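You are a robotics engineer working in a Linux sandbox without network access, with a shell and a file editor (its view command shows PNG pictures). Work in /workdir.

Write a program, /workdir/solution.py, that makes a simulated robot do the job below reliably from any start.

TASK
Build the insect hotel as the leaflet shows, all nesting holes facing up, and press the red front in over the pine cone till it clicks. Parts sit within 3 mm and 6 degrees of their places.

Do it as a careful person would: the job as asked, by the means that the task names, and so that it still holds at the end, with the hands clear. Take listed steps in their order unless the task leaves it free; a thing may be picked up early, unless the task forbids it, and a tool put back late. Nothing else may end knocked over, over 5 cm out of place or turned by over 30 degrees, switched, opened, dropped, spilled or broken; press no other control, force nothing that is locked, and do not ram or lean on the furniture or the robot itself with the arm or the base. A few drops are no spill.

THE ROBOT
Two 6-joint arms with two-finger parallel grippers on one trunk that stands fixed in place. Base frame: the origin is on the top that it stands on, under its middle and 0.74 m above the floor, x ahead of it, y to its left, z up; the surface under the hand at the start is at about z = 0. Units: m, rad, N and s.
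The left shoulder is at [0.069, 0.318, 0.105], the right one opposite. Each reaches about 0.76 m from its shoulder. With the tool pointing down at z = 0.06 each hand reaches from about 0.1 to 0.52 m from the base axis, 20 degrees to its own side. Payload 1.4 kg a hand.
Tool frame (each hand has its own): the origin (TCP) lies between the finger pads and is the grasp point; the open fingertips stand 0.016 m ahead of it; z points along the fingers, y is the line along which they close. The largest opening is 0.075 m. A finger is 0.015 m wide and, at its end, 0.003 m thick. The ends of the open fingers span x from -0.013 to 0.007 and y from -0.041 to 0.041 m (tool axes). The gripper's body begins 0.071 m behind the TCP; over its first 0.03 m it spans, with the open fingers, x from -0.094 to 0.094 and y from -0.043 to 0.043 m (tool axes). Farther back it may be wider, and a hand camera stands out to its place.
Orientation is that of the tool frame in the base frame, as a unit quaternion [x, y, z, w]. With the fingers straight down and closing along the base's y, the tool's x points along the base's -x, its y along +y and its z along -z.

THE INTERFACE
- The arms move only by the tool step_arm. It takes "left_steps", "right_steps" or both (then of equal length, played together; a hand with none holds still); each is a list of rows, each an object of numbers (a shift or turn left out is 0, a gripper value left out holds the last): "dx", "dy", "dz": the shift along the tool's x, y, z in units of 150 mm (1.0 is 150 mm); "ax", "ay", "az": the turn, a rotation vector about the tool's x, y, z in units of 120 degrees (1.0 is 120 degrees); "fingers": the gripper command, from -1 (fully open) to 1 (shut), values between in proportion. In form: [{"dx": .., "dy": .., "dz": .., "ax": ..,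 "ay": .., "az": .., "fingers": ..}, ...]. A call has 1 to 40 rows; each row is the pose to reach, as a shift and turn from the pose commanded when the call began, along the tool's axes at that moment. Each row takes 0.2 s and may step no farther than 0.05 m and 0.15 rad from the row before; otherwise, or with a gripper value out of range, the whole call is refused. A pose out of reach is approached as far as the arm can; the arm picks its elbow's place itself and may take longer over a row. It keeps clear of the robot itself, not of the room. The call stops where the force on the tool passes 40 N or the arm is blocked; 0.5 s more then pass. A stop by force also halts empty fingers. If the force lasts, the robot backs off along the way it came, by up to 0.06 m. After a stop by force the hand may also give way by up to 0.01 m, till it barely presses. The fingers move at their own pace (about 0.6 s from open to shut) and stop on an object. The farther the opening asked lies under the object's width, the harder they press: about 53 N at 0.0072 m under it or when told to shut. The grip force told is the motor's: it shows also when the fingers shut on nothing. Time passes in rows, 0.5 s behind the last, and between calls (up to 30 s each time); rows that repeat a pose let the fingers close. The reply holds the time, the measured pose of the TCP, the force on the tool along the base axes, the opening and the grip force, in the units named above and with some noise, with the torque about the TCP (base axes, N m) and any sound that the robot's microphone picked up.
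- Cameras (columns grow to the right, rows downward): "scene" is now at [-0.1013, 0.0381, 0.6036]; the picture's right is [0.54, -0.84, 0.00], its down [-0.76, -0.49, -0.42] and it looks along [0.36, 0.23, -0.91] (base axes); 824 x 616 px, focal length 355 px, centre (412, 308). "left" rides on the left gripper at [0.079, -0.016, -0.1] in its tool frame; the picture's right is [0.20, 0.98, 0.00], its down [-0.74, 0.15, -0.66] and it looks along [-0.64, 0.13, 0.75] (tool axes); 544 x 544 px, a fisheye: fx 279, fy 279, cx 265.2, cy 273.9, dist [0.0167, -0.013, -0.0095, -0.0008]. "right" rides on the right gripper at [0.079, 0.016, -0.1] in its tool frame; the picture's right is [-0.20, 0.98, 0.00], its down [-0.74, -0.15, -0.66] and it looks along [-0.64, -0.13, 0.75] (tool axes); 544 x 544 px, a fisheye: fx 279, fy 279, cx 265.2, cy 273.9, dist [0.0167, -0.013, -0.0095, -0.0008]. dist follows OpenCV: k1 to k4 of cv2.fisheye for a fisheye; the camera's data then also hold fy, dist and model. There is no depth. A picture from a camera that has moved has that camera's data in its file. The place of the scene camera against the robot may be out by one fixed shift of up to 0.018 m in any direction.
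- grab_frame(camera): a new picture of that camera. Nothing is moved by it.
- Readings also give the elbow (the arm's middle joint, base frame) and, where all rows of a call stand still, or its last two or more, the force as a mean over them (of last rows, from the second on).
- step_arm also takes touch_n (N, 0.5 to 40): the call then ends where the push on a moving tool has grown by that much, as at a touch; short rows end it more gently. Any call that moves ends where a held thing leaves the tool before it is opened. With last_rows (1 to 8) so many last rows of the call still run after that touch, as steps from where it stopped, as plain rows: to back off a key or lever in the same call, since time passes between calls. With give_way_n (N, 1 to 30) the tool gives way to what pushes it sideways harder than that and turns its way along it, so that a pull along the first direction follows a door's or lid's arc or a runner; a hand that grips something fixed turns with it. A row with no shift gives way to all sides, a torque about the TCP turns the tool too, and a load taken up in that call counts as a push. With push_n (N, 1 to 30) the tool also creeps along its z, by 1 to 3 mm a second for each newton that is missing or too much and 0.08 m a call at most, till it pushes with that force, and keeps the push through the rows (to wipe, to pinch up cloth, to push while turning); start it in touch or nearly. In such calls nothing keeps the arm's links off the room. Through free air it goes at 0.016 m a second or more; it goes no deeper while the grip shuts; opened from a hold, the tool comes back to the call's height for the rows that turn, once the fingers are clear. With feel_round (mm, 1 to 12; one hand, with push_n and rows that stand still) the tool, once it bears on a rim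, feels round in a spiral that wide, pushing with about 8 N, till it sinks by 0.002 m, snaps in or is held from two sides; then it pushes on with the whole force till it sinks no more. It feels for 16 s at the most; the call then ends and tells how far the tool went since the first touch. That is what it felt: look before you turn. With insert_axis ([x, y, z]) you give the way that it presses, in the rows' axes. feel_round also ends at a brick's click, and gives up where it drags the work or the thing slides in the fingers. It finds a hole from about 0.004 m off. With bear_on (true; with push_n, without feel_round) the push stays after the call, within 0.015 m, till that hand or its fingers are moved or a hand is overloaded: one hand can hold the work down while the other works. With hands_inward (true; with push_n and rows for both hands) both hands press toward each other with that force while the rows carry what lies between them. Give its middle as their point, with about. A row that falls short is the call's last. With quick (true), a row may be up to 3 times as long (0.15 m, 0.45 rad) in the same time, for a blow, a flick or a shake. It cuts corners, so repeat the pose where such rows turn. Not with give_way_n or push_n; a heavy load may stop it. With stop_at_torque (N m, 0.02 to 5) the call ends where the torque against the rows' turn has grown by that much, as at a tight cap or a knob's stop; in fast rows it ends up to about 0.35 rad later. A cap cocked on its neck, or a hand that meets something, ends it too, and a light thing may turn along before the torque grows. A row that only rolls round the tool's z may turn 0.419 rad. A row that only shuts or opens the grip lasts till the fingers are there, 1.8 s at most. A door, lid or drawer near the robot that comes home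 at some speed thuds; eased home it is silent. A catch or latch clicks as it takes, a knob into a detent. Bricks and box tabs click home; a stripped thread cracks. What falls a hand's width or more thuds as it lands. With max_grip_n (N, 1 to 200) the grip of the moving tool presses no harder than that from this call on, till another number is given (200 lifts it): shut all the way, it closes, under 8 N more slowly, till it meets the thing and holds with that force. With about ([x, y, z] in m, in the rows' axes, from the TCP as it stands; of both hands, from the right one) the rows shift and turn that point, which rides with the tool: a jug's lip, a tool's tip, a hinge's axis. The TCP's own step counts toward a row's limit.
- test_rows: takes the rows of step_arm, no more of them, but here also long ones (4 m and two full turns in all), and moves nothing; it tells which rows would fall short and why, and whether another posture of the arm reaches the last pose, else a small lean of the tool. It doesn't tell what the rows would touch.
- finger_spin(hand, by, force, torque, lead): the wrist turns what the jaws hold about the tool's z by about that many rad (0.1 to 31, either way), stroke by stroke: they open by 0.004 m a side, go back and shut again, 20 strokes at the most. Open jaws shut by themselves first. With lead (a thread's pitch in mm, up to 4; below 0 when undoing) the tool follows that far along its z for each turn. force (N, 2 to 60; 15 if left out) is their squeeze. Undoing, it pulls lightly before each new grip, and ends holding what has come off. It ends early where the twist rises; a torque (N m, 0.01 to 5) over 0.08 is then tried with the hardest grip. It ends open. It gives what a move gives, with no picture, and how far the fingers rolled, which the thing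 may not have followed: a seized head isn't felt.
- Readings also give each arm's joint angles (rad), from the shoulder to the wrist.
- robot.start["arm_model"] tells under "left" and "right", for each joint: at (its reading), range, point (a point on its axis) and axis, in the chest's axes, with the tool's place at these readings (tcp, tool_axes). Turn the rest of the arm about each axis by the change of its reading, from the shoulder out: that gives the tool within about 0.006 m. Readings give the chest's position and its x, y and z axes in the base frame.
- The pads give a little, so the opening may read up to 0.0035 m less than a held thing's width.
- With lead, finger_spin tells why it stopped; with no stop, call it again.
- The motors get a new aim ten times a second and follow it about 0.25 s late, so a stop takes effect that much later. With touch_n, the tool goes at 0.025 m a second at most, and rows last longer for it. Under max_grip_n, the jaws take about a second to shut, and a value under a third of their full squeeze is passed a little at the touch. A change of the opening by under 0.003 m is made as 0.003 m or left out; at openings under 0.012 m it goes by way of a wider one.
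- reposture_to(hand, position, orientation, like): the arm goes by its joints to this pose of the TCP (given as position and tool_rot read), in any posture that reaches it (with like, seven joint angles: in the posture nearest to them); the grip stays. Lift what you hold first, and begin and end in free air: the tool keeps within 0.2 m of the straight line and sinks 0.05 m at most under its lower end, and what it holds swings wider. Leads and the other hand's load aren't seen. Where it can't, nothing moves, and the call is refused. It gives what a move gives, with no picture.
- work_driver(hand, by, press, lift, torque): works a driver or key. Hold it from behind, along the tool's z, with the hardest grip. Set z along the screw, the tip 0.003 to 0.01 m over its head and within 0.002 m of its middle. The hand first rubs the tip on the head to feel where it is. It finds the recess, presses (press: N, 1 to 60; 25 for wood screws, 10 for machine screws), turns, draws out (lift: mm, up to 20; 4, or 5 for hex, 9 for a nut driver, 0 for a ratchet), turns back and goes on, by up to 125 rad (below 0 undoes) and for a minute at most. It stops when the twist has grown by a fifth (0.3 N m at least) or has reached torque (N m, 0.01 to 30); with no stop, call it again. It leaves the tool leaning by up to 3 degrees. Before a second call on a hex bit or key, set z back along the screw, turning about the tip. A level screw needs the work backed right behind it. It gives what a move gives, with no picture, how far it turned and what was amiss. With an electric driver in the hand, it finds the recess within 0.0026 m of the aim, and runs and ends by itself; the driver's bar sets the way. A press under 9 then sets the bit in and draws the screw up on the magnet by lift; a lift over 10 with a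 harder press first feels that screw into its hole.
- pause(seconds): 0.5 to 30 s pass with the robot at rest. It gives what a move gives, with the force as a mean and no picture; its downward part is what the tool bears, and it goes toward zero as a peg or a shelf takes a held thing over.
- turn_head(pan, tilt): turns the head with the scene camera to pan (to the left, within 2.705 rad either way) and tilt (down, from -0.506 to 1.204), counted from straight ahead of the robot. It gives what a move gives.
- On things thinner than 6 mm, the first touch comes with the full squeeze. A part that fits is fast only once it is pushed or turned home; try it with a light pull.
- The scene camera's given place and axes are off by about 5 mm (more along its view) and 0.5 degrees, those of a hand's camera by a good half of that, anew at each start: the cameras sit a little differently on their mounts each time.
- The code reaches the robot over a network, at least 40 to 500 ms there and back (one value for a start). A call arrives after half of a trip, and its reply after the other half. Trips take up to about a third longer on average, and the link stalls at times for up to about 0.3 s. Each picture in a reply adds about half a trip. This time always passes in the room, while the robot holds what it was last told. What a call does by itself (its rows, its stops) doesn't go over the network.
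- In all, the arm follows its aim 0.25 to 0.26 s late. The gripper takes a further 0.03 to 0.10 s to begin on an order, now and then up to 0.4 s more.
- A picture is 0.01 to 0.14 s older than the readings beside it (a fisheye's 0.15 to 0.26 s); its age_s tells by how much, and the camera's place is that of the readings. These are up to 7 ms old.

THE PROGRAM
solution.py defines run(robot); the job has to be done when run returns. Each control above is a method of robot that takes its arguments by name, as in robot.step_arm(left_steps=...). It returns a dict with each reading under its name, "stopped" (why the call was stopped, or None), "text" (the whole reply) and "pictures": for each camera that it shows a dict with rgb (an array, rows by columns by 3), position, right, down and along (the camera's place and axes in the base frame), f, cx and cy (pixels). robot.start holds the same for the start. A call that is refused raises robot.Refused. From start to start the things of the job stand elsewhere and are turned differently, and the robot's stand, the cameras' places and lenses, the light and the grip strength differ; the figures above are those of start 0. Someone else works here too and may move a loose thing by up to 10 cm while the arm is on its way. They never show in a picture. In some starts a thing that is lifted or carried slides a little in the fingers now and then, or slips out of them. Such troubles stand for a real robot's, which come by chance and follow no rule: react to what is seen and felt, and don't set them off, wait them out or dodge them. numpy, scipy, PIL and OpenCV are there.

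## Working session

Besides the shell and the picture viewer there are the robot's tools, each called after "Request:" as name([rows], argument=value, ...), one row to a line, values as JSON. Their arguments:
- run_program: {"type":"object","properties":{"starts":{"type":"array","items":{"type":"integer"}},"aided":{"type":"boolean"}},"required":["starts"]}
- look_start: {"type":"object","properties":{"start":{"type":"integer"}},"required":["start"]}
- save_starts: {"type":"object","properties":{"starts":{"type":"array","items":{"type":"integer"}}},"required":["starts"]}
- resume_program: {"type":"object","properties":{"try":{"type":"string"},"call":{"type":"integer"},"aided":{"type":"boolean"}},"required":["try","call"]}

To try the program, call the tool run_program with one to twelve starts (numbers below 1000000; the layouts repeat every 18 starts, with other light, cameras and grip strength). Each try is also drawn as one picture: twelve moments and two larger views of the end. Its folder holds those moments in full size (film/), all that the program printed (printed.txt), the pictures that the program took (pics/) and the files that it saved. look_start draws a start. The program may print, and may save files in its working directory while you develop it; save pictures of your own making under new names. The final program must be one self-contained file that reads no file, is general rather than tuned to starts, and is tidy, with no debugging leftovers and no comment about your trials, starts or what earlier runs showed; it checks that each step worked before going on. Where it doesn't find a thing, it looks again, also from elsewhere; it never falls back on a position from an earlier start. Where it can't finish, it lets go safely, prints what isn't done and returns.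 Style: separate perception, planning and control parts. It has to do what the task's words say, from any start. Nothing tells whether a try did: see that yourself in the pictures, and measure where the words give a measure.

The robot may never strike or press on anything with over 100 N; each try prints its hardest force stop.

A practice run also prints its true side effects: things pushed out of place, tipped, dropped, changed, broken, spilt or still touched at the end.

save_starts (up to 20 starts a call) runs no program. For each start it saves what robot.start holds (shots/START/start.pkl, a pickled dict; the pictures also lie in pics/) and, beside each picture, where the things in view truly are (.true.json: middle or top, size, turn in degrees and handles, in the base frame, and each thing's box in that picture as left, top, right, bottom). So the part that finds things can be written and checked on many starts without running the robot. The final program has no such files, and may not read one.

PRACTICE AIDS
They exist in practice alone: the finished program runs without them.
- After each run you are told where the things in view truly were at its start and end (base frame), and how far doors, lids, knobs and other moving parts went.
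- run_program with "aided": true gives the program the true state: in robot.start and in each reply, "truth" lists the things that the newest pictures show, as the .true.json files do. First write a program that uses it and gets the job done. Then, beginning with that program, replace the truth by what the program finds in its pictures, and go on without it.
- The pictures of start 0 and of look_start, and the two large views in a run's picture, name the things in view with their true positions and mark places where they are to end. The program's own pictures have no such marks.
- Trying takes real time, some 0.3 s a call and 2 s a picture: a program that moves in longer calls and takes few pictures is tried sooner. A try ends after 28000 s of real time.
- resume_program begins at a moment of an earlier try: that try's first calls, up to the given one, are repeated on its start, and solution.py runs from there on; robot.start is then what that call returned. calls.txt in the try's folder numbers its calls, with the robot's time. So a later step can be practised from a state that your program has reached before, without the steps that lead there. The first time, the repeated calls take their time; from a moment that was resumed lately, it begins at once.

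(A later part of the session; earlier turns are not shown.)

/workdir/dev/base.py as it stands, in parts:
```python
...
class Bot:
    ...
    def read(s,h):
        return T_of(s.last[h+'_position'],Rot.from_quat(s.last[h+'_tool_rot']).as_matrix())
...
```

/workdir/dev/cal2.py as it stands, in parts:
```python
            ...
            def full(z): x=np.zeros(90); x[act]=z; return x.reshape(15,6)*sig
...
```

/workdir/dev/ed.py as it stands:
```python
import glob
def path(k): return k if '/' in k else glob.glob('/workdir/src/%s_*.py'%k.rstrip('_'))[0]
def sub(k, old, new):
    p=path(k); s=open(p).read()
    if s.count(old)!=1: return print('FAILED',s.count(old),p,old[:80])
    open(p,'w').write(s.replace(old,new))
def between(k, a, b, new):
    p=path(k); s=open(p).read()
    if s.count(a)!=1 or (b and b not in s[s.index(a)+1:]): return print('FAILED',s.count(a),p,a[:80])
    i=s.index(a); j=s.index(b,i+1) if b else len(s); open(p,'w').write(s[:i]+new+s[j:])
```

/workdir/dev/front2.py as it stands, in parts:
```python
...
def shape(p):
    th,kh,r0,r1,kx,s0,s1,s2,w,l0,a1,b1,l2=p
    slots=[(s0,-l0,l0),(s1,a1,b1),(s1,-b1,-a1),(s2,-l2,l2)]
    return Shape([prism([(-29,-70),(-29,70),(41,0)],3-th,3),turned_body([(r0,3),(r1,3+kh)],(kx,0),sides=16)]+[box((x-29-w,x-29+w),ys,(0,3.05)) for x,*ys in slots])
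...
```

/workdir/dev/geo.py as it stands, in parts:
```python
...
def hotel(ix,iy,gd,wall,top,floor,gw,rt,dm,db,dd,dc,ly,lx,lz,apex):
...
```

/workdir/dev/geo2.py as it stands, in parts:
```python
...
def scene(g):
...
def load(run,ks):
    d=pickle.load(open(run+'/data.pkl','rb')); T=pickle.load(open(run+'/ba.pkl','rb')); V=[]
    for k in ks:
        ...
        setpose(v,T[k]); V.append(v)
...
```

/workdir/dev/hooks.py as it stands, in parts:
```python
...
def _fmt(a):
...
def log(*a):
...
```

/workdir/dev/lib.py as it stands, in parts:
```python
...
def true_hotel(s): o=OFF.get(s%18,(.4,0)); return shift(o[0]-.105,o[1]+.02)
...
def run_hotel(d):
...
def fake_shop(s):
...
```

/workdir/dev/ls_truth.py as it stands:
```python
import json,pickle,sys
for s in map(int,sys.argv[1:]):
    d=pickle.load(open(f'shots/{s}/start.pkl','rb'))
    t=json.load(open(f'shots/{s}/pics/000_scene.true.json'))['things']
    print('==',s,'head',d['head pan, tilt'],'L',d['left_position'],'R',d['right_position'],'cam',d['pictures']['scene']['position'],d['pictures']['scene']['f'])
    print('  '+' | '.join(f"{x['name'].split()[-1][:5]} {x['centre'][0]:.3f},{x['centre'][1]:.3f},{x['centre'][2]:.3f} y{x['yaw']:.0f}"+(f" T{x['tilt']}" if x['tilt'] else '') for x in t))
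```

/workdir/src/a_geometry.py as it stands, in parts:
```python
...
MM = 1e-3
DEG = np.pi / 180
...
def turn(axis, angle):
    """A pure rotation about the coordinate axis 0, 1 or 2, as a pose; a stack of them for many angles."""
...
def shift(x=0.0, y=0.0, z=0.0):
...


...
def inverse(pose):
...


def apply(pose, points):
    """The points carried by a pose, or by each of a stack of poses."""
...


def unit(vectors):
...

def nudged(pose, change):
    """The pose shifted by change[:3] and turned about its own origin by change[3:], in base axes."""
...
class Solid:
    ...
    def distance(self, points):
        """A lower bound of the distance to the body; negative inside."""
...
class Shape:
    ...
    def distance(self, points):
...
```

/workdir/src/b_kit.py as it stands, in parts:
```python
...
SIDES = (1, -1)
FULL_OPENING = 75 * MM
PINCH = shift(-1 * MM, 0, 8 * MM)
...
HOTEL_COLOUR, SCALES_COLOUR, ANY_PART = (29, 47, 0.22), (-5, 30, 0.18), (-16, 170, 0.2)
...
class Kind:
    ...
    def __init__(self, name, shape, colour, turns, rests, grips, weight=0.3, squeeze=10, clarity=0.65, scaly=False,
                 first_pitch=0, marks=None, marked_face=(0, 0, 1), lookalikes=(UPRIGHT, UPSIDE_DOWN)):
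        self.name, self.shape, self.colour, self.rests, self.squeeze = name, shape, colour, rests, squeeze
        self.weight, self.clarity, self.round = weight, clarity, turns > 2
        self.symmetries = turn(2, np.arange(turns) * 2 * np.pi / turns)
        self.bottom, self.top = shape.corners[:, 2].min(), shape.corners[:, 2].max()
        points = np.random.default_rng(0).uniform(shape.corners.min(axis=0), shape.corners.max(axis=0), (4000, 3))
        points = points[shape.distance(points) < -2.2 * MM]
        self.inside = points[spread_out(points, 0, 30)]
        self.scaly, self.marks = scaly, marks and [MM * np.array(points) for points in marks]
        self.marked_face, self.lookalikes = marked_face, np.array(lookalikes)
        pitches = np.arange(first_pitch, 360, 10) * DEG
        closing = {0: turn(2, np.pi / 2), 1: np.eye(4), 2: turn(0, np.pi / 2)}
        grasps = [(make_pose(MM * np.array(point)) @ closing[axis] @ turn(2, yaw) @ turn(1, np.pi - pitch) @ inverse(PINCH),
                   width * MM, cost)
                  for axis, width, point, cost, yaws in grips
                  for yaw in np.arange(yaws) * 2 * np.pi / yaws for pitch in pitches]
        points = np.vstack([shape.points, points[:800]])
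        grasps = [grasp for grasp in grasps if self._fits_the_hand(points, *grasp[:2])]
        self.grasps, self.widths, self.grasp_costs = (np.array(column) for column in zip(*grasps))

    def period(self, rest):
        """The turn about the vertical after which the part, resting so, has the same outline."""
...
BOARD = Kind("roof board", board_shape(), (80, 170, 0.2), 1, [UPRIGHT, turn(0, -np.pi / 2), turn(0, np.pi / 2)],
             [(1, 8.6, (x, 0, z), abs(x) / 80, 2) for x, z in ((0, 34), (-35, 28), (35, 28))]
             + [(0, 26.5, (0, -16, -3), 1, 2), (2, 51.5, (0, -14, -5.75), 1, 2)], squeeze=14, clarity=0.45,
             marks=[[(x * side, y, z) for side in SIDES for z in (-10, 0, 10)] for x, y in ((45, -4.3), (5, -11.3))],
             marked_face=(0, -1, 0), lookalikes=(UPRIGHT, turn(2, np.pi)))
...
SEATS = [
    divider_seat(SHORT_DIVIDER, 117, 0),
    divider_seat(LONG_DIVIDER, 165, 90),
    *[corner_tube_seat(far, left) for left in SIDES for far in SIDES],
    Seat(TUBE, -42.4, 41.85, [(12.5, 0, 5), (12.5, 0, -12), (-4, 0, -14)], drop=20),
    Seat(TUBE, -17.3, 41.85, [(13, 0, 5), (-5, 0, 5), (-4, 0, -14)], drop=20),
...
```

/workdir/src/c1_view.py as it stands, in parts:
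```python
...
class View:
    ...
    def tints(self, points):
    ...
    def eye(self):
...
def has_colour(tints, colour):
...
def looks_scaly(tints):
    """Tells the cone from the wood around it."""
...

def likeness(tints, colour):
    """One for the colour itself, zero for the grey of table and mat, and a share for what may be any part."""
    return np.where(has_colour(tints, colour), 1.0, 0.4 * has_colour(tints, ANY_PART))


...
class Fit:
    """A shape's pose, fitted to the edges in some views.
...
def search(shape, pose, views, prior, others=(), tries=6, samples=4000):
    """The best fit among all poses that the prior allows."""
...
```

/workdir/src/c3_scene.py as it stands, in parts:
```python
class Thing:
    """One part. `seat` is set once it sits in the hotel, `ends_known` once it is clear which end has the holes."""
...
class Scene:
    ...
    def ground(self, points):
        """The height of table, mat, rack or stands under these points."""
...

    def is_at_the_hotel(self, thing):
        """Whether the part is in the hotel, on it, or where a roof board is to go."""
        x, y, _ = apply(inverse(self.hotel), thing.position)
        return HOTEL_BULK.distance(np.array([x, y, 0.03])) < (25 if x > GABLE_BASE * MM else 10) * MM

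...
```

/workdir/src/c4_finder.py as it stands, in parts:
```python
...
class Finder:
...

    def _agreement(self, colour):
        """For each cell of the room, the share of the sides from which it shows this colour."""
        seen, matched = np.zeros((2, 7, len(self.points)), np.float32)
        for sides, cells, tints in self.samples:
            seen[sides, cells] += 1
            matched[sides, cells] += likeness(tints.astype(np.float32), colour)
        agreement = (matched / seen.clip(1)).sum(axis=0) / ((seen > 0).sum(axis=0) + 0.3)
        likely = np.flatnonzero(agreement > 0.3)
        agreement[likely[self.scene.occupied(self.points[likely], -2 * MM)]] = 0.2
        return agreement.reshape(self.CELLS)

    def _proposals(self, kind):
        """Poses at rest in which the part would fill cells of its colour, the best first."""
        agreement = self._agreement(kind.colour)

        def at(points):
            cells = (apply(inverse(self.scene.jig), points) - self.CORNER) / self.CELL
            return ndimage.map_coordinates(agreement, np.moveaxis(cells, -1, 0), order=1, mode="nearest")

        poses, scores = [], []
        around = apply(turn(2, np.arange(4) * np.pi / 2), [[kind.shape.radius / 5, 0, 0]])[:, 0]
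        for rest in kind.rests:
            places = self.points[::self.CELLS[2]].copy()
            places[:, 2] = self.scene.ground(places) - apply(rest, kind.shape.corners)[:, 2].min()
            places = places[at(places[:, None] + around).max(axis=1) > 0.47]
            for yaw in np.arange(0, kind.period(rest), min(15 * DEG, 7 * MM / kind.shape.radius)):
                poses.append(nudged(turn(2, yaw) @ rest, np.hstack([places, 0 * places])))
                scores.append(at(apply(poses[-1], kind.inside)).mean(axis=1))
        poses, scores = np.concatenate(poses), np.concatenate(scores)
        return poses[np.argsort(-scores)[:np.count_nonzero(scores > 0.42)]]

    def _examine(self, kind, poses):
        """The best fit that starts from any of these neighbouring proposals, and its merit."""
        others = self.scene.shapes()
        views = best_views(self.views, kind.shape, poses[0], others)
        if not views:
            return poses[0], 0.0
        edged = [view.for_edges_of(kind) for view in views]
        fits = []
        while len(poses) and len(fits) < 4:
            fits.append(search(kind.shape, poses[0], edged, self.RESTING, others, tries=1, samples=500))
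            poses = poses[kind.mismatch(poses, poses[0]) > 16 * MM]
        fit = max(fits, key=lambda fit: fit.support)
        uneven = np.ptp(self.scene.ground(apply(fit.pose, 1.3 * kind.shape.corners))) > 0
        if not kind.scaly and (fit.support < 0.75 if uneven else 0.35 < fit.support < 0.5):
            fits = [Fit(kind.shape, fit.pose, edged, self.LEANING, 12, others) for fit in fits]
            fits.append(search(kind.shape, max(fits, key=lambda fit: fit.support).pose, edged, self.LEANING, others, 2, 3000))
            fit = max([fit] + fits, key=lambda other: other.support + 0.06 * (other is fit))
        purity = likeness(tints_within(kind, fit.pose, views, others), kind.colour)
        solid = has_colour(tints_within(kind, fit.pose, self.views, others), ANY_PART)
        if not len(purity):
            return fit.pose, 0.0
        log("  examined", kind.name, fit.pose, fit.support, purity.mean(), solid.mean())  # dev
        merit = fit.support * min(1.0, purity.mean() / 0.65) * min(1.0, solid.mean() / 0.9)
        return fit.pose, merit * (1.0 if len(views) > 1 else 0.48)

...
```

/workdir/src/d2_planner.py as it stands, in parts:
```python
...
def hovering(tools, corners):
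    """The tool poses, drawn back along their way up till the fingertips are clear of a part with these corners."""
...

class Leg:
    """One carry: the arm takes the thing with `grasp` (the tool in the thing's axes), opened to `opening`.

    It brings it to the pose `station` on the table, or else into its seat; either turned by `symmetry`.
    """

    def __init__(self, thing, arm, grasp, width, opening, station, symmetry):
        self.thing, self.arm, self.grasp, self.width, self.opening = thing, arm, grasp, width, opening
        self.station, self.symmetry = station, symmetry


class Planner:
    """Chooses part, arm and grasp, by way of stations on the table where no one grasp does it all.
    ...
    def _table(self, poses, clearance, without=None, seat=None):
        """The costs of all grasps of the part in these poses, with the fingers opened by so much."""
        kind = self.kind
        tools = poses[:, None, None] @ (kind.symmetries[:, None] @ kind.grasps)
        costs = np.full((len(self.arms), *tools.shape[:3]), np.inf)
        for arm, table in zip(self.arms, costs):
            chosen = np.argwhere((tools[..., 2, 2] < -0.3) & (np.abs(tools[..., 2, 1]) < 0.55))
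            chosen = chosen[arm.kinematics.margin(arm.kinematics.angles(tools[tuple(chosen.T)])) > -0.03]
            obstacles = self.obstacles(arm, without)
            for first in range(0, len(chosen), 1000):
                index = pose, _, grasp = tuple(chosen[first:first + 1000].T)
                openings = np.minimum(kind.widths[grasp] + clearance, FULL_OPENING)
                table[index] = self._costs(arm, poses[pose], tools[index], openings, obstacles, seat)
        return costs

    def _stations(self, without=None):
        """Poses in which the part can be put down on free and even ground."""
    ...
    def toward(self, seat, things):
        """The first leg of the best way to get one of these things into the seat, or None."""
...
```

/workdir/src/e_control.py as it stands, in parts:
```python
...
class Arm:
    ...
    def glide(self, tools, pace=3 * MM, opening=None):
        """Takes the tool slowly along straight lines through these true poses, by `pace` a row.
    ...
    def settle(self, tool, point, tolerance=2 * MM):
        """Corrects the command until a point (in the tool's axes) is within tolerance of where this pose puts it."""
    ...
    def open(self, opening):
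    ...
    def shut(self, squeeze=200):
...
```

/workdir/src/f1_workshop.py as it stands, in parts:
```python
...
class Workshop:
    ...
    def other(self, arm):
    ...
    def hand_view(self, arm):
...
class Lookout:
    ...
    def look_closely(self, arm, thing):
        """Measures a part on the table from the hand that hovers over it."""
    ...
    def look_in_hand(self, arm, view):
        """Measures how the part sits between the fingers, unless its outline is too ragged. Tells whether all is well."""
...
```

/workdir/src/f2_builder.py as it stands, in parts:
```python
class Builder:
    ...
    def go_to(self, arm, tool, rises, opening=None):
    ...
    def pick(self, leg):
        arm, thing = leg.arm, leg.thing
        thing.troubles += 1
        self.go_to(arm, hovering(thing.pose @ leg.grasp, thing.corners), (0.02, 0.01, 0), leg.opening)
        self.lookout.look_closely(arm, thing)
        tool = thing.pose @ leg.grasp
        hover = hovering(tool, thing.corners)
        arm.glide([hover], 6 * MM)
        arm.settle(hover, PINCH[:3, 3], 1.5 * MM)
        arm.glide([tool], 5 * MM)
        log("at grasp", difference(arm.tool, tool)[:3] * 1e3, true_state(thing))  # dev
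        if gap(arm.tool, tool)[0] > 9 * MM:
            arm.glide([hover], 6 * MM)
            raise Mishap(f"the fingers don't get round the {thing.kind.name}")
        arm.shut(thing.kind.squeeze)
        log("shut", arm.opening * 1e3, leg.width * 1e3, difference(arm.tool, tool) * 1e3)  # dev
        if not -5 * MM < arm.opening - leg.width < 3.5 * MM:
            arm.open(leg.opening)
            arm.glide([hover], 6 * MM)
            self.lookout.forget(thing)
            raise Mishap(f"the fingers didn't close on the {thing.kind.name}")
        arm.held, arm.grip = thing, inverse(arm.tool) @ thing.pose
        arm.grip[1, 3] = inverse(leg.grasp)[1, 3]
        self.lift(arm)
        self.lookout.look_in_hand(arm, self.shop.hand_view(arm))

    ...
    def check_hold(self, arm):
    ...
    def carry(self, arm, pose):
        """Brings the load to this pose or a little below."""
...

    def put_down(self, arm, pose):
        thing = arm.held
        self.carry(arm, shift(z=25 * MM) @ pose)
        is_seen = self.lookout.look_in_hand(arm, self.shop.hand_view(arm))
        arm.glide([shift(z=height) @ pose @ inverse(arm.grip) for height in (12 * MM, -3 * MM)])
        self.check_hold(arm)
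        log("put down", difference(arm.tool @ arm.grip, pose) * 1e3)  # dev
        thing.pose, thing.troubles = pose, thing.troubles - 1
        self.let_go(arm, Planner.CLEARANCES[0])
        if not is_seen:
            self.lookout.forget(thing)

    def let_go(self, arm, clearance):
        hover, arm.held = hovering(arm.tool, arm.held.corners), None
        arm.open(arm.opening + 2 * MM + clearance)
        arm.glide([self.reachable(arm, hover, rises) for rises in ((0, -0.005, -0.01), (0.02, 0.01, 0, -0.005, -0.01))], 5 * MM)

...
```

View /workdir/view/a.png

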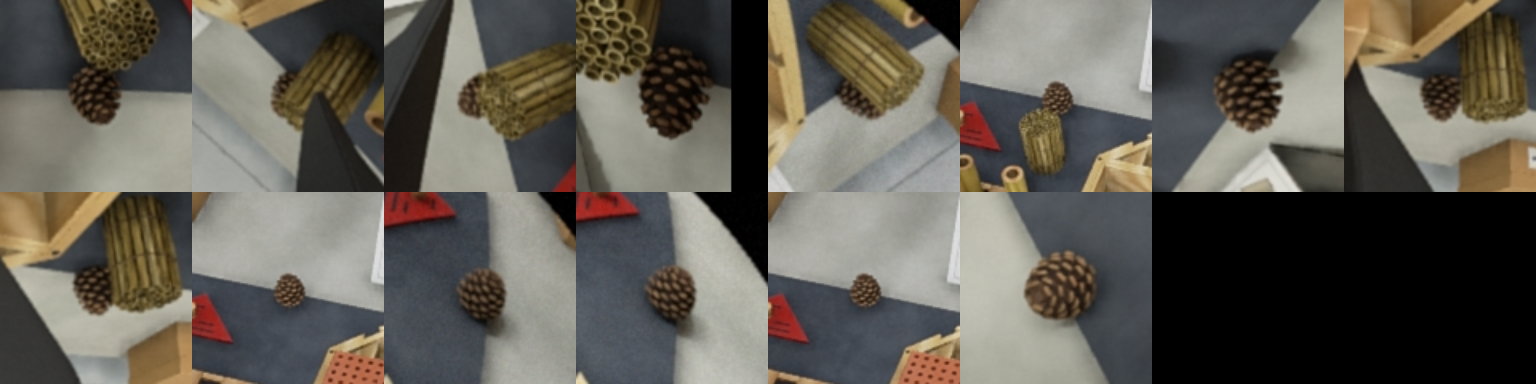

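```bash
cd /workdir && grep "examined pine" runs/022_start44/log.txt | awk '{print $1,$6,$7,$8,$11,$12,$13}' | sed -n '21,75p' | paste - - - | column -t | cut -c1-200
```

```text
bash: column: command not found
```

```bash
cd /workdir && grep "examined pine" runs/022_start44/log.txt | awk '{print $1,$6,$7,$8,$11,$12,$13}' | sed -n '21,65p' | paste - - - | cut -c1-200; grep "examined pine cone <4[678]" runs/0*_start{44,26,8}/log.txt | cut -c1-150 | head
```

```text
294 <597.2 -105.1 20.6 0.357 0.95 1	294 <235.1 388.4 39.5 0.352 0.722 0.722	294 <305.7 275.8 39.5 0.34 0.533 0.533
294 <614.7 66.0 20.5 0.359 0.943 0.983	294 <307.6 388.8 39.5 0.336 0.867 0.833	294 <245.6 368.1 32.5 0.29 0.933 0.933
294 <308.2 365.0 39.5 0.289 0.867 0.833	294 <307.5 388.2 39.5 0.34 0.867 0.833	294 <237.1 357.5 39.5 0.407 0.8 0.8
294 <307.1 388.6 39.5 0.332 0.867 0.833	304 <235.1 388.4 39.5 0.352 0.722 0.684	304 <305.7 275.8 39.5 0.34 0.533 0.548
304 <248.0 424.3 32.5 0.237 0.711 0.684	304 <245.6 368.1 32.5 0.29 0.933 0.903	304 <308.2 365.0 39.5 0.289 0.867 0.755
304 <306.8 341.3 39.5 0.238 0.762 0.762	304 <237.1 357.5 39.5 0.407 0.8 0.8	304 <583.6 56.0 20.4 0.245 0.743 0.603
304 <237.4 417.7 32.5 0.234 0.643 0.643	304 <306.8 331.7 39.5 0.289 0.8 0.75	325 <312.0 421.5 39.5 0.165 0.692 0.659
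325 <307.6 378.9 39.5 0.2 0.862 0.823	325 <307.6 380.3 39.5 0.184 0.872 0.826	325 <251.1 424.9 32.5 0.188 0.7 0.69
325 <317.4 476.8 39.6 0.151 0.513 0.435	325 <289.7 288.5 39.4 0.265 0.758 0.789	325 <311.4 425.0 32.6 0.166 0.788 0.766
325 <316.9 349.7 32.5 0.295 0.675 0.687	325 <310.5 424.8 32.7 0.157 0.764 0.771	325 <247.4 291.1 32.4 0.274 0.669 0.678
337 <322.6 447.8 39.6 0.176 0.808 0.608	337 <264.5 351.2 39.4 0.156 0.65 0.75	337 <310.6 353.0 39.5 0.126 0.715 0.7
337 <317.0 477.9 39.8 0.188 0.583 0.419	337 <321.0 289.7 32.4 0.244 0.51 0.508	337 <317.6 480.0 39.5 0.182 0.456 0.402
337 <313.0 426.3 32.4 0.128 0.767 0.728	337 <317.1 349.7 32.5 0.2 0.606 0.645	337 <258.7 379.4 39.6 0.15 0.747 0.808
337 <260.6 480.1 39.4 0.153 0.387 0.394	473 <323.5 441.1 39.5 0.204 0.733 0.629	473 <310.5 354.3 39.7 0.223 0.759 0.743
473 <250.0 301.0 39.5 0.192 0.793 0.846	473 <323.8 471.4 39.4 0.181 0.596 0.48	473 <249.9 365.1 32.6 0.218 0.817 0.833
runs/015_start26/log.txt:  62  202   examined pine cone <471.5 297.6 32.2 yaw6.8 lean0.0,-0.0> 0.558 0.973 0.954
```

```bash
cd /workdir && python3 - <<'E'
exec(open('/workdir/dev/ed.py').read())
sub('c1','''def likeness(tints, colour):
    """One for the colour itself, zero for the grey of table and mat, and a share for what may be any part."""
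    return np.where(has_colour(tints, colour), 1.0, 0.4 * has_colour(tints, ANY_PART))''','''def likeness(tints, kind):
    """One for the colour of such a part, zero for the grey of table and mat, and a share for what may be any part."""
    return np.where(looks_scaly(tints) if kind.scaly else has_colour(tints, kind.colour), 1.0, 0.4 * has_colour(tints, ANY_PART))''')
sub('c4','''    def _agreement(self, colour):
        """For each cell of the room, the share of the sides from which it shows this colour."""''','''    def _agreement(self, kind):
        """For each cell of the room, the share of the sides from which it shows the colour of such a part."""''')
sub('c4','likeness(tints.astype(np.float32), colour)','likeness(tints.astype(np.float32), kind)')
sub('c4','self._agreement(kind.colour)','self._agreement(kind)')
sub('c4','views, others), kind.colour)\n','views, others), kind)\n')
E
cat dev/det.py dev/detall.sh; python3 - <<'E'
import glob,re
for f in sorted(glob.glob('/workdir/runs/0[12]*_start*/log.txt')):
    o=[];n=0
    for l in open(f):
        if ' LEG ' in l: kind=re.search(r'LEG (.*?) (left|right)',l)[1].split()[-1]; n+=1
        if 'left the tool' in l: o.append('%s#%d'%(kind,n))
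    if o: print(f.split('/')[3],*o,end=' | ')
E
```

```text
exec(open('/workdir/dev/lib.py').read())
for s in map(int,sys.argv[1:]):
    H,V=load_run(survey_dir(s)); repose(H,V); t=time.process_time(); sc=Scene(H); F=Finder(sc,V); ts=[]
    for k in KINDS: F.find(k); ts.append(round(time.process_time()-t))
    for th in sc.things: th.ends_known or th.turn_right_way_round(V,sc.shapes(th))
    print('   ends unknown',[(th.kind.name,round(th.pose[2,2])) for th in sc.things if not th.ends_known or th.pose[2,2]<-.5 or th.kind is BOARD and th.pose[0,0]<0])
    T=all_truth(s,V,H); print('== start',s,ts,'missing',[(k.name,sc.missing(k)) for k in KINDS if sc.missing(k)]); errs=[]
    for th in sc.things:
        c=[t for t in T if t['kind'] is th.kind]; p=apply(th.pose,(th.kind.shape.corners.min(0)+th.kind.shape.corners.max(0))/2)
        b=min(c,key=lambda t:np.linalg.norm(t['p']-p),default=None)
        if b is None or (np.linalg.norm(b['p']-p)>.04 and len(c)<sum(x.kind is th.kind for x in SEATS)):
            if th.kind not in (FRONT,BOARD): print('   no truth',th.kind.name,_fmt(th.pose))
            continue
        e=(p-b['p'])*1e3; tilt=np.degrees(np.arccos(abs(th.pose[2,2]))); errs.append(np.linalg.norm(e))
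        if np.linalg.norm(e)>3.5 or abs(tilt-min(b['tilt'],180-b['tilt']))>5: print('   BAD',th.kind.name,_fmt(th.pose),e,'tilt',b['tilt'],b['centre'])
    print('   median err',np.median(errs)); pickle.dump([(th.kind.name,th.pose) for th in sc.things],open('/workdir/dev/scene%d.pkl'%s,'wb'))
cd /workdir
(V=1 python dev/det.py 0 1 2 3 4 5 6 7 8 > /tmp/a.txt & V=1 python dev/det.py 9 10 11 12 13 14 15 16 17 > /tmp/b.txt; wait); cat /tmp/a.txt /tmp/b.txt | grep -v 'examined\|marks\|median'
013_start14 divider#1 | 015_start23 tube#6 tube#7 block#17 board#37 | 015_start24 block#10 | 015_start27 tube#8 board#24 board#24 | 015_start29 tube#8 | 015_start35 board#0 board#0 board#0 board#0 board#0 board#0 | 019_start22 cone#21 board#24 | 019_start25 cone#23 cone#25 cone#26 cone#36 | 019_start31 cone#19 cone#22 cone#26 cone#30 | 019_start32 cone#21 | 019_start33 block#11 block#14 board#29 | 020_start36 tube#8 tube#17 board#22 | 020_start46 divider#2 block#10 board#25 | 022_start37 tube#6 tube#18 | 022_start38 tube#15 | 022_start40 tube#8 tube#9 | 022_start44 brick#12 | 022_start50 block#10 | 022_start66 brick#13 | 
```

```bash
cd /workdir && (bash dev/detall.sh > /tmp/det.txt 2>&1 &) ; for r in 019_start22 019_start33 020_start36 020_start46; do echo == $r; grep -v "examined\|marks\|bearings\|  thing\|TRUE" runs/$r/log.txt | grep -B3 -A4 "left the tool" | tail -8 | cut -c1-190; done
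```

```text
== 019_start22
 493 1201 LEG roof board left <411.2 -158.7 53.0 yaw-0.7 lean-0.4,0.9> grasp <403.5 -158.0 90.0 yaw-179.1 lean60.4,-1.0 DOWN> to None
 495 1206 closely roof board <413.5 -160.8 51.6 yaw-0.7 lean-0.8,0.8> 0.7 1 [2.3 -2.1 -1.3 2.7 -7.0 0.1] 142
 499 1209 at grasp [-1.23 -0.27 -1.75] 
 500 1212   ! left 4 stopped: stopped in row 1 (left hand): the held thing left the tool; the commanded pose is now the measured one
 500 1212 shut 8.5 8.6 [0.3 0.3 -2.2 1.5 -4.2 10.0]
 502 1215 in hand 0.685 138 [-1.1 0.5 -1.3 -7.5 21.8 0.9] 144
 502 1215     
 507 1228 in hand 0.787 139 [0.3 0.3 -0.7 -6.1 -4.3 -3.4] 145
== 019_start33
 643 1719 LEG roof board right <400.4 -331.8 50.7 yaw0.0 lean-0.0,0.6> grasp <398.0 -331.4 92.4 yaw-179.9 lean10.0,-0.5 DOWN> to <199.8 -521.9 39.5 yaw-150.0 lean0.0,0.0>
 646 1728 closely roof board <400.7 -331.6 50.6 yaw0.2 lean0.1,-0.2> 0.651 1 [0.4 0.2 -0.1 12.9 2.1 3.5] 176
 650 1736 shut 8.5 8.6 [-1.2 -0.8 -2.2 4.2 2.8 1.7]
 651 1739   ! right 5 stopped: stopped in row 5 (right hand): the held thing left the tool; the commanded pose is now the measured one
 652 1741 forget roof board <400.1 -332.9 76.2 yaw0.3 lean0.1,-0.3>
 652 1741 MISHAP the roof board slipped out of the fingers
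 665 1780 survey 4 missing []
 665 1783 plan roof board 2.7 [inf 0.1]
== 020_start36
 482 1946 LEG roof board right <341.5 -84.7 50.7 yaw-0.6 lean0.2,0.1> grasp <339.2 -84.6 92.4 yaw179.5 lean9.8,-0.2 DOWN> to <217.1 -3.7 51.5 yaw60.0 lean0.0,0.0>
 485 1956 closely roof board <341.6 -83.6 51.1 yaw-0.3 lean-0.1,-0.2> 0.718 1 [0.1 1.2 0.4 5.9 -5.1 4.7] 147
 489 1964 shut 8.4 8.6 [0.1 0.4 0.0 2.8 -2.2 6.1]
 490 1967   ! right 6 stopped: stopped in row 6 (right hand): the held thing left the tool; the commanded pose is now the measured one
 491 1969 forget roof board <341.4 -82.8 76.5 yaw0.1 lean-0.1,-0.3>
 491 1969 MISHAP the roof board slipped out of the fingers
 501 1998 survey 4 missing []
 501 2001 plan roof board 2.86 [0.23 0.46]
== 020_start46
 570 2101 LEG roof board right <412.5 -434.1 51.5 yaw-0.5 lean-0.4,-1.9> grasp <409.8 -435.5 93.2 yaw179.2 lean10.4,1.8 DOWN> to <242.2 -533.5 39.5 yaw-150.0 lean0.0,0.0>
 573 2109 closely roof board <412.6 -434.5 51.4 yaw-0.3 lean0.3,-0.5> 0.701 1 [0.1 -0.4 -0.1 -24.7 12.3 2.6] 158
 577 2116 shut 8.3 8.6 [-0.0 -0.3 0.2 -2.3 1.5 -3.5]
 578 2118   ! right 6 stopped: stopped in row 6 (right hand): the held thing left the tool; the commanded pose is now the measured one
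 579 2119 forget roof board <412.0 -434.7 76.9 yaw-0.2 lean0.2,-0.4>
 579 2119 MISHAP the roof board slipped out of the fingers
 592 2148 survey 4 missing []
 592 2150 plan roof board 2.72 [inf 0.1]
```

```bash
cd /workdir
cat /tmp/det.txt | cut -c1-200; cat dev/ed.py; sed -n 1,72p src/a_geometry.py
```

```text
import glob
def path(k): return k if '/' in k else glob.glob('/workdir/src/%s_*.py'%k.rstrip('_'))[0]
def sub(k, old, new):
    p=path(k); s=open(p).read()
    if s.count(old)!=1: return print('FAILED',s.count(old),p,old[:80])
    open(p,'w').write(s.replace(old,new))
def between(k, a, b, new):
    p=path(k); s=open(p).read()
    if s.count(a)!=1 or (b and b not in s[s.index(a)+1:]): return print('FAILED',s.count(a),p,a[:80])
    i=s.index(a); j=s.index(b,i+1) if b else len(s); open(p,'w').write(s[:i]+new+s[j:])
"""Builds the insect hotel of the leaflet with two arms.

The parts of this file: geometry and kinematics, the kit's shapes, perception,
planning, control and the job itself. Poses are 4 x 4 matrices in the base
frame, lengths are metres unless a comment says millimetres.
"""
import collections
import contextlib
import copy
import functools
import itertools

import cv2
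import numpy as np
from scipy import ndimage
from scipy.spatial import ConvexHull
from scipy.spatial.transform import Rotation

# =============================================================================
# Geometry and kinematics
# =============================================================================

MM = 1e-3
DEG = np.pi / 180
HANDS = ("left", "right")
OTHER = {"left": "right", "right": "left"}


def make_pose(position=(0, 0, 0), rotation=None):
    pose = np.eye(4)
    pose[:3, 3] = position
    if rotation is not None:
        pose[:3, :3] = rotation
    return pose


def turn(axis, angle):
    """A pure rotation about the coordinate axis 0, 1 or 2, as a pose; a stack of them for many angles."""
    pose = np.tile(np.eye(4), (*np.shape(angle), 1, 1))
    i, j = (axis + 1) % 3, (axis + 2) % 3
    pose[..., i, i] = pose[..., j, j] = np.cos(angle)
    pose[..., j, i] = np.sin(angle)
    pose[..., i, j] = -pose[..., j, i]
    return pose


def shift(x=0.0, y=0.0, z=0.0):
    return make_pose((x, y, z))


def level_pose(x, y, z, yaw):
    return shift(x, y, z) @ turn(2, yaw)


def yaw_of(pose):
    return np.arctan2(pose[1, 0], pose[0, 0])


def inverse(pose):
    return np.linalg.inv(pose)


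def apply(pose, points):
    """The points carried by a pose, or by each of a stack of poses."""
    origin = pose[:3, 3] if pose.ndim == 2 else pose[..., None, :3, 3]
    return np.asarray(points) @ np.swapaxes(pose[..., :3, :3], -1, -2) + origin


def unit(vectors):
    return vectors / np.maximum(np.linalg.norm(vectors, axis=-1, keepdims=True), 1e-12)
```

```bash
cd /workdir && cat /tmp/det.txt | cut -c1-200 | grep -v "ends unknown"; python3 - <<'E'
exec(open('/workdir/dev/ed.py').read())
sub('b','''        self.grasps, self.widths, self.grasp_costs = (np.array(column) for column in zip(*grasps))
''','''        self.grasps, self.widths, self.grasp_costs = (np.array(column) for column in zip(*grasps))
        self.at_thin_edge = (self.widths < 9 * MM) & (shape.distance(apply(self.grasps, [[0, 0, -3 * MM]])[:, 0]) > 0)
''')
sub('b','''for x, z in ((0, 34), (-35, 28), (35, 28))]
''','''for x, z in ((0, 34), (-35, 28), (35, 28))]
             + [(1, 8.6, (x * side, 0, z), 5, 2) for x, z in ((64, 34), (40, -34)) for side in SIDES]
''')
sub('d2','''class Leg:''','''SCOOPS = np.array([np.eye(4)] + [shift(0, 12 * MM * side, 10 * MM) @ turn(0, -25 * DEG * side)
                                 @ shift(0, -40 * MM * side, -16 * MM) for side in SIDES])


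def lower_finger(tools):
    """The side (1 or -1) of the finger that is right under the other one, or 0."""
    return -(tools[..., 2, 1] / 0.9).astype(int)


def scooping(tools):
    """The tool poses for grasps that may be level, at the edge of a board that lies on its key.

    There the hand slants and opens fully, so that its lower finger goes under the edge and tips the board up.
    """
    return tools @ SCOOPS[lower_finger(tools)]


class Leg:''')
sub('d2','''        costs = np.full((len(self.arms), *tools.shape[:3]), np.inf)
''','''        costs = np.full((len(self.arms), *tools.shape[:3]), np.inf)
        scoops = (lower_finger(tools) != 0) & kind.at_thin_edge
        tools[scoops] = scooping(tools[scoops])
''')
sub('d2','''& (np.abs(tools[..., 2, 1]) < 0.55))''','''& (scoops | (np.abs(tools[..., 2, 1]) < 0.55)))''')
sub('d2','''                openings = np.minimum(kind.widths[grasp] + clearance, FULL_OPENING)
''','''                openings = np.where(scoops[index], FULL_OPENING, np.minimum(kind.widths[grasp] + clearance, FULL_OPENING))
''')
between('f2','''        self.go_to(arm, hovering(thing.pose @ leg.grasp''','''        log("at grasp"''','''        is_scoop = lower_finger(thing.pose @ leg.grasp) != 0
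        opening = FULL_OPENING if is_scoop else leg.opening
        self.go_to(arm, hovering(scooping(thing.pose @ leg.grasp), thing.corners), (0.02, 0.01, 0), opening)
        self.lookout.look_closely(arm, thing)
        tool = scooping(thing.pose @ leg.grasp)
        hover = hovering(tool, thing.corners)
        arm.glide([hover], 6 * MM)
        arm.settle(hover, PINCH[:3, 3], 1.5 * MM)
        along_the_ground = [shift(*(-back * tool[:2, 2]), -2 * MM) @ tool for back in (16 * MM, 0)]
        arm.glide(along_the_ground if is_scoop else [tool], 5 * MM)
''')
sub('f2','arm.shut(thing.kind.squeeze)','arm.shut(thing.kind.squeeze * (2 if is_scoop else 1))')
sub('f2','arm.open(leg.opening)','arm.open(opening)')
sub('f2','thing, inverse(arm.tool) @ thing.pose\n','thing, inverse(arm.tool) @ tool @ inverse(leg.grasp)\n')
between('f2','    def put_down(','''        log("put down"''','''    def put_down(self, arm, pose):
        """Lowers the load toward this pose until the ground holds it back, and lets it go."""
        thing = arm.held
        held = scooping(pose @ inverse(arm.grip)) @ arm.grip
        held[2, 3] += np.subtract(*apply(np.array([pose, held]), thing.kind.shape.corners)[..., 2].min(axis=1))
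        self.carry(arm, shift(z=25 * MM) @ held)
        is_seen = self.lookout.look_in_hand(arm, self.shop.hand_view(arm))
        for height in MM * np.array([12, -4, -8, -12]):
            arm.glide([shift(z=height) @ held @ inverse(arm.grip)])
            if height < 0 and (arm.tool @ arm.grip)[2, 3] > held[2, 3] + height + 2.5 * MM:
                break
        self.check_hold(arm)
''')
sub('f2','''        arm.open(arm.opening + 2 * MM + clearance)
''','''        for opening in arm.opening + 2 * MM + np.unique([Planner.RELEASE, clearance]):
            arm.open(opening)
''')
E
cat > dev/t3.py <<'E'
exec(open('/workdir/dev/lib.py').read())
rng=np.random.default_rng(int(sys.argv[1])); rest=BOARD.rests[int(sys.argv[2])]
for s in (2,4,0,6):
  shop=fake_shop(s); sc=shop.scene
  sc.things=[]
  for seat in SEATS[:17]:
    th=Thing(seat.kind,sc.hotel@seat.pose); th.seat=seat; sc.things.append(th)
  P=Planner(sc,shop.arms,shop.obstacles,BOARD); st=P._stations(); st=st[abs(st[:,2,1]-rest[2,1])<.1]
  for n in range(3):
    th=Thing(BOARD,nudged(st[rng.integers(len(st))],[0,0,0,0,0,rng.uniform(-.2,.2)])); sc.things.append(th); t=time.time(); o=_fmt(th.pose)
    for k in range(6):
        leg=P.toward(SEATS[17+n%2],[th])
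        if leg is None: o+=' NONE'; break
        o+=' %s%s'%(leg.arm.hand[0],((leg.grasp@PINCH)[:3,3]*1e3).round().astype(int))
        if leg.station is None: break
        th.pose=leg.station; o+='>%d'%round(th.pose[2,1])
        if th.pose[2,2]>.9: break
    print(s,o,'%.0fs'%((time.time()-t)/(k+1)),flush=True); sc.things.remove(th)
E
python3 dev/t3.py 0 2
```

```text
== start 0 [2, 8, 9, 11, 14, 15, 21, 23, 26] missing [('bamboo tube', 1)]
== start 1 [3, 5, 5, 8, 11, 11, 16, 18, 18] missing []
== start 2 [4, 5, 6, 9, 11, 11, 15, 17, 20] missing []
== start 3 [3, 4, 5, 8, 10, 10, 14, 16, 16] missing []
== start 4 [3, 5, 6, 8, 10, 10, 14, 16, 17] missing []
== start 5 [3, 5, 5, 8, 10, 10, 18, 20, 20] missing []
== start 6 [2, 4, 5, 7, 9, 9, 12, 14, 15] missing []
== start 7 [3, 5, 6, 8, 10, 17, 22, 24, 24] missing [('bamboo tube', 1)]
== start 8 [2, 4, 4, 6, 8, 9, 13, 14, 15] missing []
== start 9 [4, 6, 7, 10, 12, 19, 24, 26, 26] missing []
== start 10 [3, 9, 10, 13, 15, 16, 25, 27, 28] missing []
== start 11 [3, 5, 5, 7, 9, 16, 21, 22, 23] missing []
== start 12 [3, 7, 8, 10, 12, 12, 16, 18, 19] missing []
== start 13 [3, 5, 5, 8, 10, 11, 16, 18, 19] missing []
== start 14 [4, 6, 6, 9, 10, 17, 21, 23, 24] missing []
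== start 15 [3, 6, 6, 10, 12, 12, 17, 26, 30] missing [('drilled block', 1)]
== start 16 [3, 4, 6, 9, 12, 13, 16, 18, 21] missing []
== start 17 [2, 4, 5, 8, 9, 10, 13, 15, 16] missing []
2 <170.0 510.0 11.3 yaw-65.3 lean-65.3,-24.7 LYING> l[ 0  0 34]>0 4s
2 <170.0 465.0 11.3 yaw-160.5 lean-19.5,70.5 LYING> l[64  0 34]>0 4s
2 <170.0 -450.0 11.3 yaw7.2 lean7.2,-82.8 LYING> r[-64   0  34]>1 r[ 0  0 34]>0 4s
4 <440.0 -425.0 11.3 yaw9.5 lean9.5,-80.5 LYING> r[ 0  0 34]>0 4s
4 <110.0 -110.0 11.3 yaw-174.7 lean-5.3,84.7 LYING> NONE 4s
4 <95.0 490.0 11.3 yaw-149.0 lean-31.0,59.0 LYING> l[64  0 34]>1 l[ 0  0 34]>0 4s
0 <45.0 670.0 11.3 yaw-172.8 lean-7.2,82.8 LYING> l[ 40   0 -34]>1 r[ 0  0 34]>0 4s
0 <60.0 475.0 11.3 yaw-41.4 lean-41.4,-48.6 LYING> NONE 4s
0 <60.0 655.0 11.3 yaw109.3 lean70.7,19.3 LYING> l[-40   0 -34]>1 r[ 0  0 34]>0 4s
6 <230.0 -680.0 11.3 yaw-54.7 lean-54.7,-35.3 LYING> r[ 0  0 34]>0 4s
6 <125.0 -500.0 11.3 yaw-51.7 lean-51.7,-38.3 LYING> r[ 0  0 34]>0 4s
6 <95.0 -710.0 11.3 yaw61.0 lean61.0,-29.0 LYING> r[64  0 34]>0 4s
```

```bash
cd /workdir && awk '/== start 14/,/== start 15/' /tmp/b.txt | grep "examined drilled" | cut -c1-120 | head -6; python3 dev/ls_truth.py 15 | tr '|' '\n' | grep block; python3 dev/t3.py 1 1
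```

```text
  examined drilled block <156.0 -84.2 34.0 yaw142.0 lean-0.3,0.2> 0.778 1 0.997
  examined drilled block <263.7 -204.2 46.0 yaw125.6 lean-0.2,0.1> 0.711 0.977 0.997
  examined drilled block <168.1 -227.2 34.1 yaw133.4 lean0.1,-0.0> 0.301 0.931 0.96
  examined drilled block <199.6 304.3 50.1 yaw37.7 lean2.2,74.9 LYING> 0.334 0.591 0.485
  examined drilled block <239.2 274.2 40.5 yaw-26.7 lean-75.3,2.5 LYING> 0.39 0.822 0.781
  examined drilled block <256.4 245.1 43.8 yaw-66.5 lean-1.3,88.6 LYING> 0.291 0.879 0.854
 block 0.179,-0.215,0.039 y53 T25 
 block 0.165,-0.075,0.034 y-128 
 block 0.271,-0.196,0.046 y-145 
2 <320.0 -525.0 4.3 yaw160.3 lean-19.7,-70.3 LYING> r[  0 -16  -3]>-1 l[  0 -16  -3]>0 3s
2 <410.0 510.0 4.3 yaw171.8 lean-8.2,-81.8 LYING> l[  0 -16  -3]>-1 r[  0 -16  -3]>0 3s
2 <155.0 -450.0 4.3 yaw-94.3 lean85.7,-4.3 LYING> r[  0 -16  -3]>0 3s
4 <110.0 -125.0 4.3 yaw-31.8 lean31.8,58.2 LYING> l[  0 -16  -3]>0 3s
4 <425.0 340.0 16.3 yaw87.9 lean-87.9,2.1 LYING> l[  0 -16  -3]>0 3s
4 <380.0 -425.0 4.3 yaw-88.9 lean88.9,1.1 LYING> r[  0 -14  -6]>-1 l[  0 -16  -3]>0 3s
0 <60.0 -110.0 4.3 yaw35.8 lean-35.8,54.2 LYING> r[  0 -14  -6]>-1 l[  0 -16  -3]>0 3s
0 <60.0 475.0 4.3 yaw0.9 lean-0.9,89.1 LYING> l[  0 -16  -3]>0 3s
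0 <90.0 670.0 4.3 yaw-83.4 lean83.4,6.6 LYING> l[  0 -14  -6]>-1 l[  0 -16  -3]>0 4s
6 <395.0 55.0 16.3 yaw85.5 lean-85.5,4.5 LYING> r[  0 -16  -3]>0 3s
6 <260.0 -665.0 4.3 yaw21.6 lean-21.6,68.4 LYING> r[  0 -16  -3]>0 3s
6 <260.0 -665.0 4.3 yaw147.8 lean-32.2,-57.8 LYING> r[  0 -14  -6]>-1 r[  0 -16  -3]>0 4s
```

```bash
cd /workdir; for d in runs/0{19,20,22}_start*; do s=${d##*start}; echo -n "$s($((s%18))): "; awk '/ LEG /{exit} / survey /{sub(/.*survey /,""); gsub(/missing|bamboo |drilled |nesting |reed |pine |roof |\x27| /,""); printf "%s ",$0}' $d/log.txt; echo; done | cut -c1-150
```

```text
19(1): 25[tube] 29[] 
20(2): 25[] 
22(4): 25[] 
25(7): 25[cone] 29[] 
31(13): 25[cone] 29[cone] 
32(14): 25[cone] 29[cone] 33[cone] 35[cone] 
33(15): 25[cone] 29[] 
34(16): 25[] 
53(17): 25[] 
36(0): 25[cone] 29[cone] 
39(3): 25[] 
41(5): 25[] 
42(6): 25[] 
43(7): 25[tube] 29[] 
45(9): 25[cone] 29[] 
46(10): 25[] 
47(11): 25[] 
48(12): 25[] 
49(13): 25[] 
37(1): 25[tube] 29[] 
38(2): 25[] 
40(4): 25[] 
44(8): 25[cone] 29[cone] 
50(14): 25[cone] 29[cone] 33[cone] 
51(15): 25[block,cone] 33[block,cone] 37[block,cone] 41[block,cone] 
52(16): 25[] 
65(11): 25[cone] 29[cone] 31[cone] 
66(12): 25[] 
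71(17): 25[redfront] 29[] 
```

```bash
cd /workdir && python3 - <<'E'
exec(open('/workdir/dev/ed.py').read())
between('c4','        uneven = np.ptp','        purity =','''        slope = self.scene.slope(fit.pose[:3, 3], kind.shape.radius)
        if not kind.scaly and (fit.support < 0.75 if slope.any() else 0.35 < fit.support < 0.5):
            fits = [Fit(kind.shape, other.pose, edged, self.LEANING, 12, others) for other in fits]
            best = max(fits, key=lambda other: other.support)
            tipped = nudged(fit.pose, np.outer([0.2, 0.4], [0, 0, 0.01, *unit(np.cross(slope, [0, 0, 1]))]))
            fits += [search(kind.shape, start, edged, self.LEANING, others, 2, 2000) for start in (best.pose, *tipped)
                     if best.support < 0.7]
            fit = max([fit] + fits, key=lambda other: other.support + 0.06 * (other is fit))
''')
sub('c3','''    def is_at_the_hotel(''','''    def slope(self, point, radius):
        """A level vector toward where the ground around the point is higher; zero if it is even."""
        ring = apply(turn(2, np.arange(24) * 15 * DEG), [[1.0, 0, 0]])[:, 0]
        return (self.ground(point + radius * ring) @ ring).round(6)

    def is_at_the_hotel(''')
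E
(V=1 python3 dev/det.py 15 2 4 7 > /tmp/a.txt & V=1 python3 dev/det.py 10 12 16 > /tmp/b.txt; wait); cat /tmp/a.txt /tmp/b.txt | grep -v 'examined\|marks\|median\|ends unk'; cat /tmp/a.txt /tmp/b.txt | grep examined | grep -v LYING | awk '$(NF-2)>.45' | grep -E 'lean-?[0-9]{2}\.|,-?[0-9]{2}\.' | cut -c1-120
```

```text
== start 15 [3, 6, 6, 10, 12, 13, 17, 20, 22] missing []
== start 2 [3, 4, 5, 7, 9, 9, 12, 14, 17] missing []
== start 4 [3, 4, 5, 7, 9, 10, 13, 14, 15] missing []
== start 7 [3, 5, 6, 8, 10, 19, 24, 27, 27] missing [('bamboo tube', 1)]
== start 10 [3, 12, 12, 16, 18, 18, 30, 31, 32] missing []
== start 12 [3, 9, 9, 12, 14, 15, 18, 20, 20] missing []
== start 16 [3, 4, 6, 9, 12, 12, 16, 18, 21] missing []
  examined drilled block <171.3 -223.8 39.0 yaw139.7 lean-20.8,-12.2> 0.778 0.986 0.996
  examined nesting brick <210.7 -398.1 42.3 yaw176.1 lean-1.6,-16.0> 0.782 1 1
  examined nesting brick <170.5 -224.3 41.0 yaw80.3 lean-11.2,0.3> 0.717 0.994 1
  examined drilled block <170.4 61.8 39.3 yaw19.3 lean-15.3,-5.6> 0.772 0.947 0.988
  examined nesting brick <185.0 -89.4 39.3 yaw138.1 lean-10.6,-0.8> 0.683 0.989 1
  examined red front <104.2 564.0 -2.1 yaw-41.9 lean-2.0,11.9> 0.474 0.319 0.393
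  examined nesting brick <179.5 -433.5 39.2 yaw149.8 lean-13.9,8.8> 0.807 0.995 1
  examined red front <266.4 -518.6 -10.2 yaw163.7 lean2.1,-13.8> 0.496 0.32 0.229
  examined drilled block <184.4 -62.9 38.6 yaw20.7 lean-13.9,-5.2> 0.825 0.979 1
```

```bash
cd /workdir; cat > dev/cone5.py <<'E'
exec(open('/workdir/dev/lib.py').read())
out=[]
for d in sorted(glob.glob('/workdir/runs/019_start[23][1245]')+glob.glob('/workdir/runs/022_start*')):
    s=int(d.split('start')[1]); H=run_hotel(d); cur=None
    for f in sorted(glob.glob(d+'/views/*.pkl')):
        v=pickle.load(open(f,'rb'))
        for t in v['truth'] or []:
            if t['name']=='pine cone' and t['centre'][2]<.042:
                p=apply(H@inverse(true_hotel(s)),t['centre'])
                if np.linalg.norm(apply(inverse(H),p)[:2]-[.096,0])<.03: continue
                if not cur or np.linalg.norm(cur['p']-p)>.002 or abs(cur['tilt']-t['tilt'])>4: cur=dict(d=d,H=H,p=p,tilt=t['tilt'],yaw=t['yaw'],files=[]); out.append(cur)
                if np.linalg.norm(v['pose'][:3,3]-p)<.4: cur['files'].append(f)
out=[c for c in out if len(c['files'])>1]; pickle.dump(out,open('/workdir/dev/cones.pkl','wb'))
for c in out: print(c['d'][-11:],c['p']*1e3,c['tilt'],c['yaw'],len(c['files']))
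E
python3 dev/cone5.py
```

```text
019_start22 [468.9 303.6  33. ] 0 -90.0 52
019_start22 [484.9 287.6  33. ] 0 -89.0 4
019_start22 [490.9 283.6  33. ] 0 -97.0 4
019_start25 [459.5 411.5  33. ] 0 -90.0 65
019_start25 [464.5 411.5  33. ] 0 -79.0 12
019_start25 [466.5 410.5  33. ] 0 -74.0 12
019_start25 [467.5 412.5  33. ] 0 -79.0 12
019_start25 [468.5 414.5  33. ] 0 -80.0 4
019_start25 [470.5 413.5  33. ] 0 -71.0 4
019_start25 [472.5 415.5  33. ] 0 -70.0 4
019_start31 [460.11 408.53  33.  ] 0 -90.0 66
019_start31 [462.11 409.52  33.  ] 0 -92.0 12
019_start31 [464.12 410.52  33.  ] 0 -94.0 8
019_start31 [465.12 412.51  33.  ] 0 -95.0 8
019_start31 [467.13 413.51  33.  ] 0 -96.0 4
019_start31 [470.13 414.5   33.  ] 0 -99.0 12
019_start32 [455.29 176.66  33.  ] 0 158.0 104
019_start32 [466.28 174.63  33.  ] 0 -150.0 4
019_start34 [474.44 134.72  33.  ] 0 60.0 58
019_start34 [499.42 130.63  33.  ] 0 80.0 4
022_start37 [452.82 350.12  33.  ] 0 -112.0 83
022_start38 [474.51 195.74  33.  ] 0 -90.0 61
022_start40 [448.79 302.88  33.  ] 0 -90.0 63
022_start44 [489.9 315.9  33. ] 0 56.0 76
022_start50 [456.11 199.53  33.  ] 0 158.0 80
022_start51 [456.4 195.6  33. ] 0 -90.0 74
022_start52 [464.6 123.9  33. ] 0 60.0 63
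022_start65 [452.91 285.22  33.  ] 0 -90.0 81
022_start66 [458.19 250.63  33.  ] 0 -126.0 65
022_start71 [472.1  172.88  33.  ] 0 -97.0 61
```

```bash
cd /workdir; python3 - <<'E'
import glob,re
for f in sorted(glob.glob('/workdir/runs/0[12]*_start*/log.txt')):
    if '015_start35' in f: continue
    for l in open(f):
        if ' LEG ' in l: kind=re.search(r'LEG (.*?) (left|right)',l)[1].split()[-1]
        if ' shut ' in l: c=int(l.split()[0])
        if 'left the tool' in l and kind!='cone': print(f.split('/')[3][1:3]+'_'+f.split('start')[1][:2],kind,'+%d'%(int(l.split()[0])-c),re.search(r'row \d+',l)[0],'/',l.split()[4],end=' | ')
E
sed -i "s#glob.glob('/workdir/runs/019_start\[23\]\[1245\]')#glob.glob('/workdir/runs/015_start[23][57]')#" dev/cone5.py; python3 dev/cone5.py | grep 015
```

```text
13_14 divider +3 row 5 / 15 | 15_23 tube +1 row 6 / 6 | 15_23 tube +3 row 6 / 23 | 15_23 block +3 row 8 / 40 | 15_23 board +3 row 21 / 40 | 15_24 block +3 row 7 / 40 | 15_27 tube +3 row 15 / 29 | 15_27 board +3 row 5 / 37 | 15_27 board +37 row 20 / 40 | 15_29 tube +3 row 9 / 40 | 19_22 board +28 row 1 / 4 | 19_33 block +3 row 15 / 40 | 19_33 block +3 row 7 / 40 | 19_33 board +1 row 5 / 5 | 20_36 tube +1 row 6 / 6 | 20_36 tube +3 row 36 / 40 | 20_36 board +1 row 6 / 6 | 20_46 divider +3 row 5 / 27 | 20_46 block +1 row 5 / 5 | 20_46 board +1 row 6 / 6 | 22_37 tube +3 row 16 / 27 | 22_37 tube +1 row 11 / 17 | 22_38 tube +3 row 7 / 40 | 22_40 tube +1 row 5 / 5 | 22_40 tube +1 row 6 / 6 | 22_44 brick +3 row 6 / 40 | 22_50 block +3 row 7 / 25 | 22_66 brick +3 row 32 / 40 | 015_start27 [469.11 192.72  33.  ] 0 -90.0 102
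015_start27 [522.94 100.62  23.  ] 12 -19.0 14
015_start35 [475.26 183.88  33.  ] 0 -97.0 16
015_start35 [477.27 182.9   33.  ] 0 -108.0 3
015_start35 [521.28 182.2   23.  ] 73 -101.0 3
```

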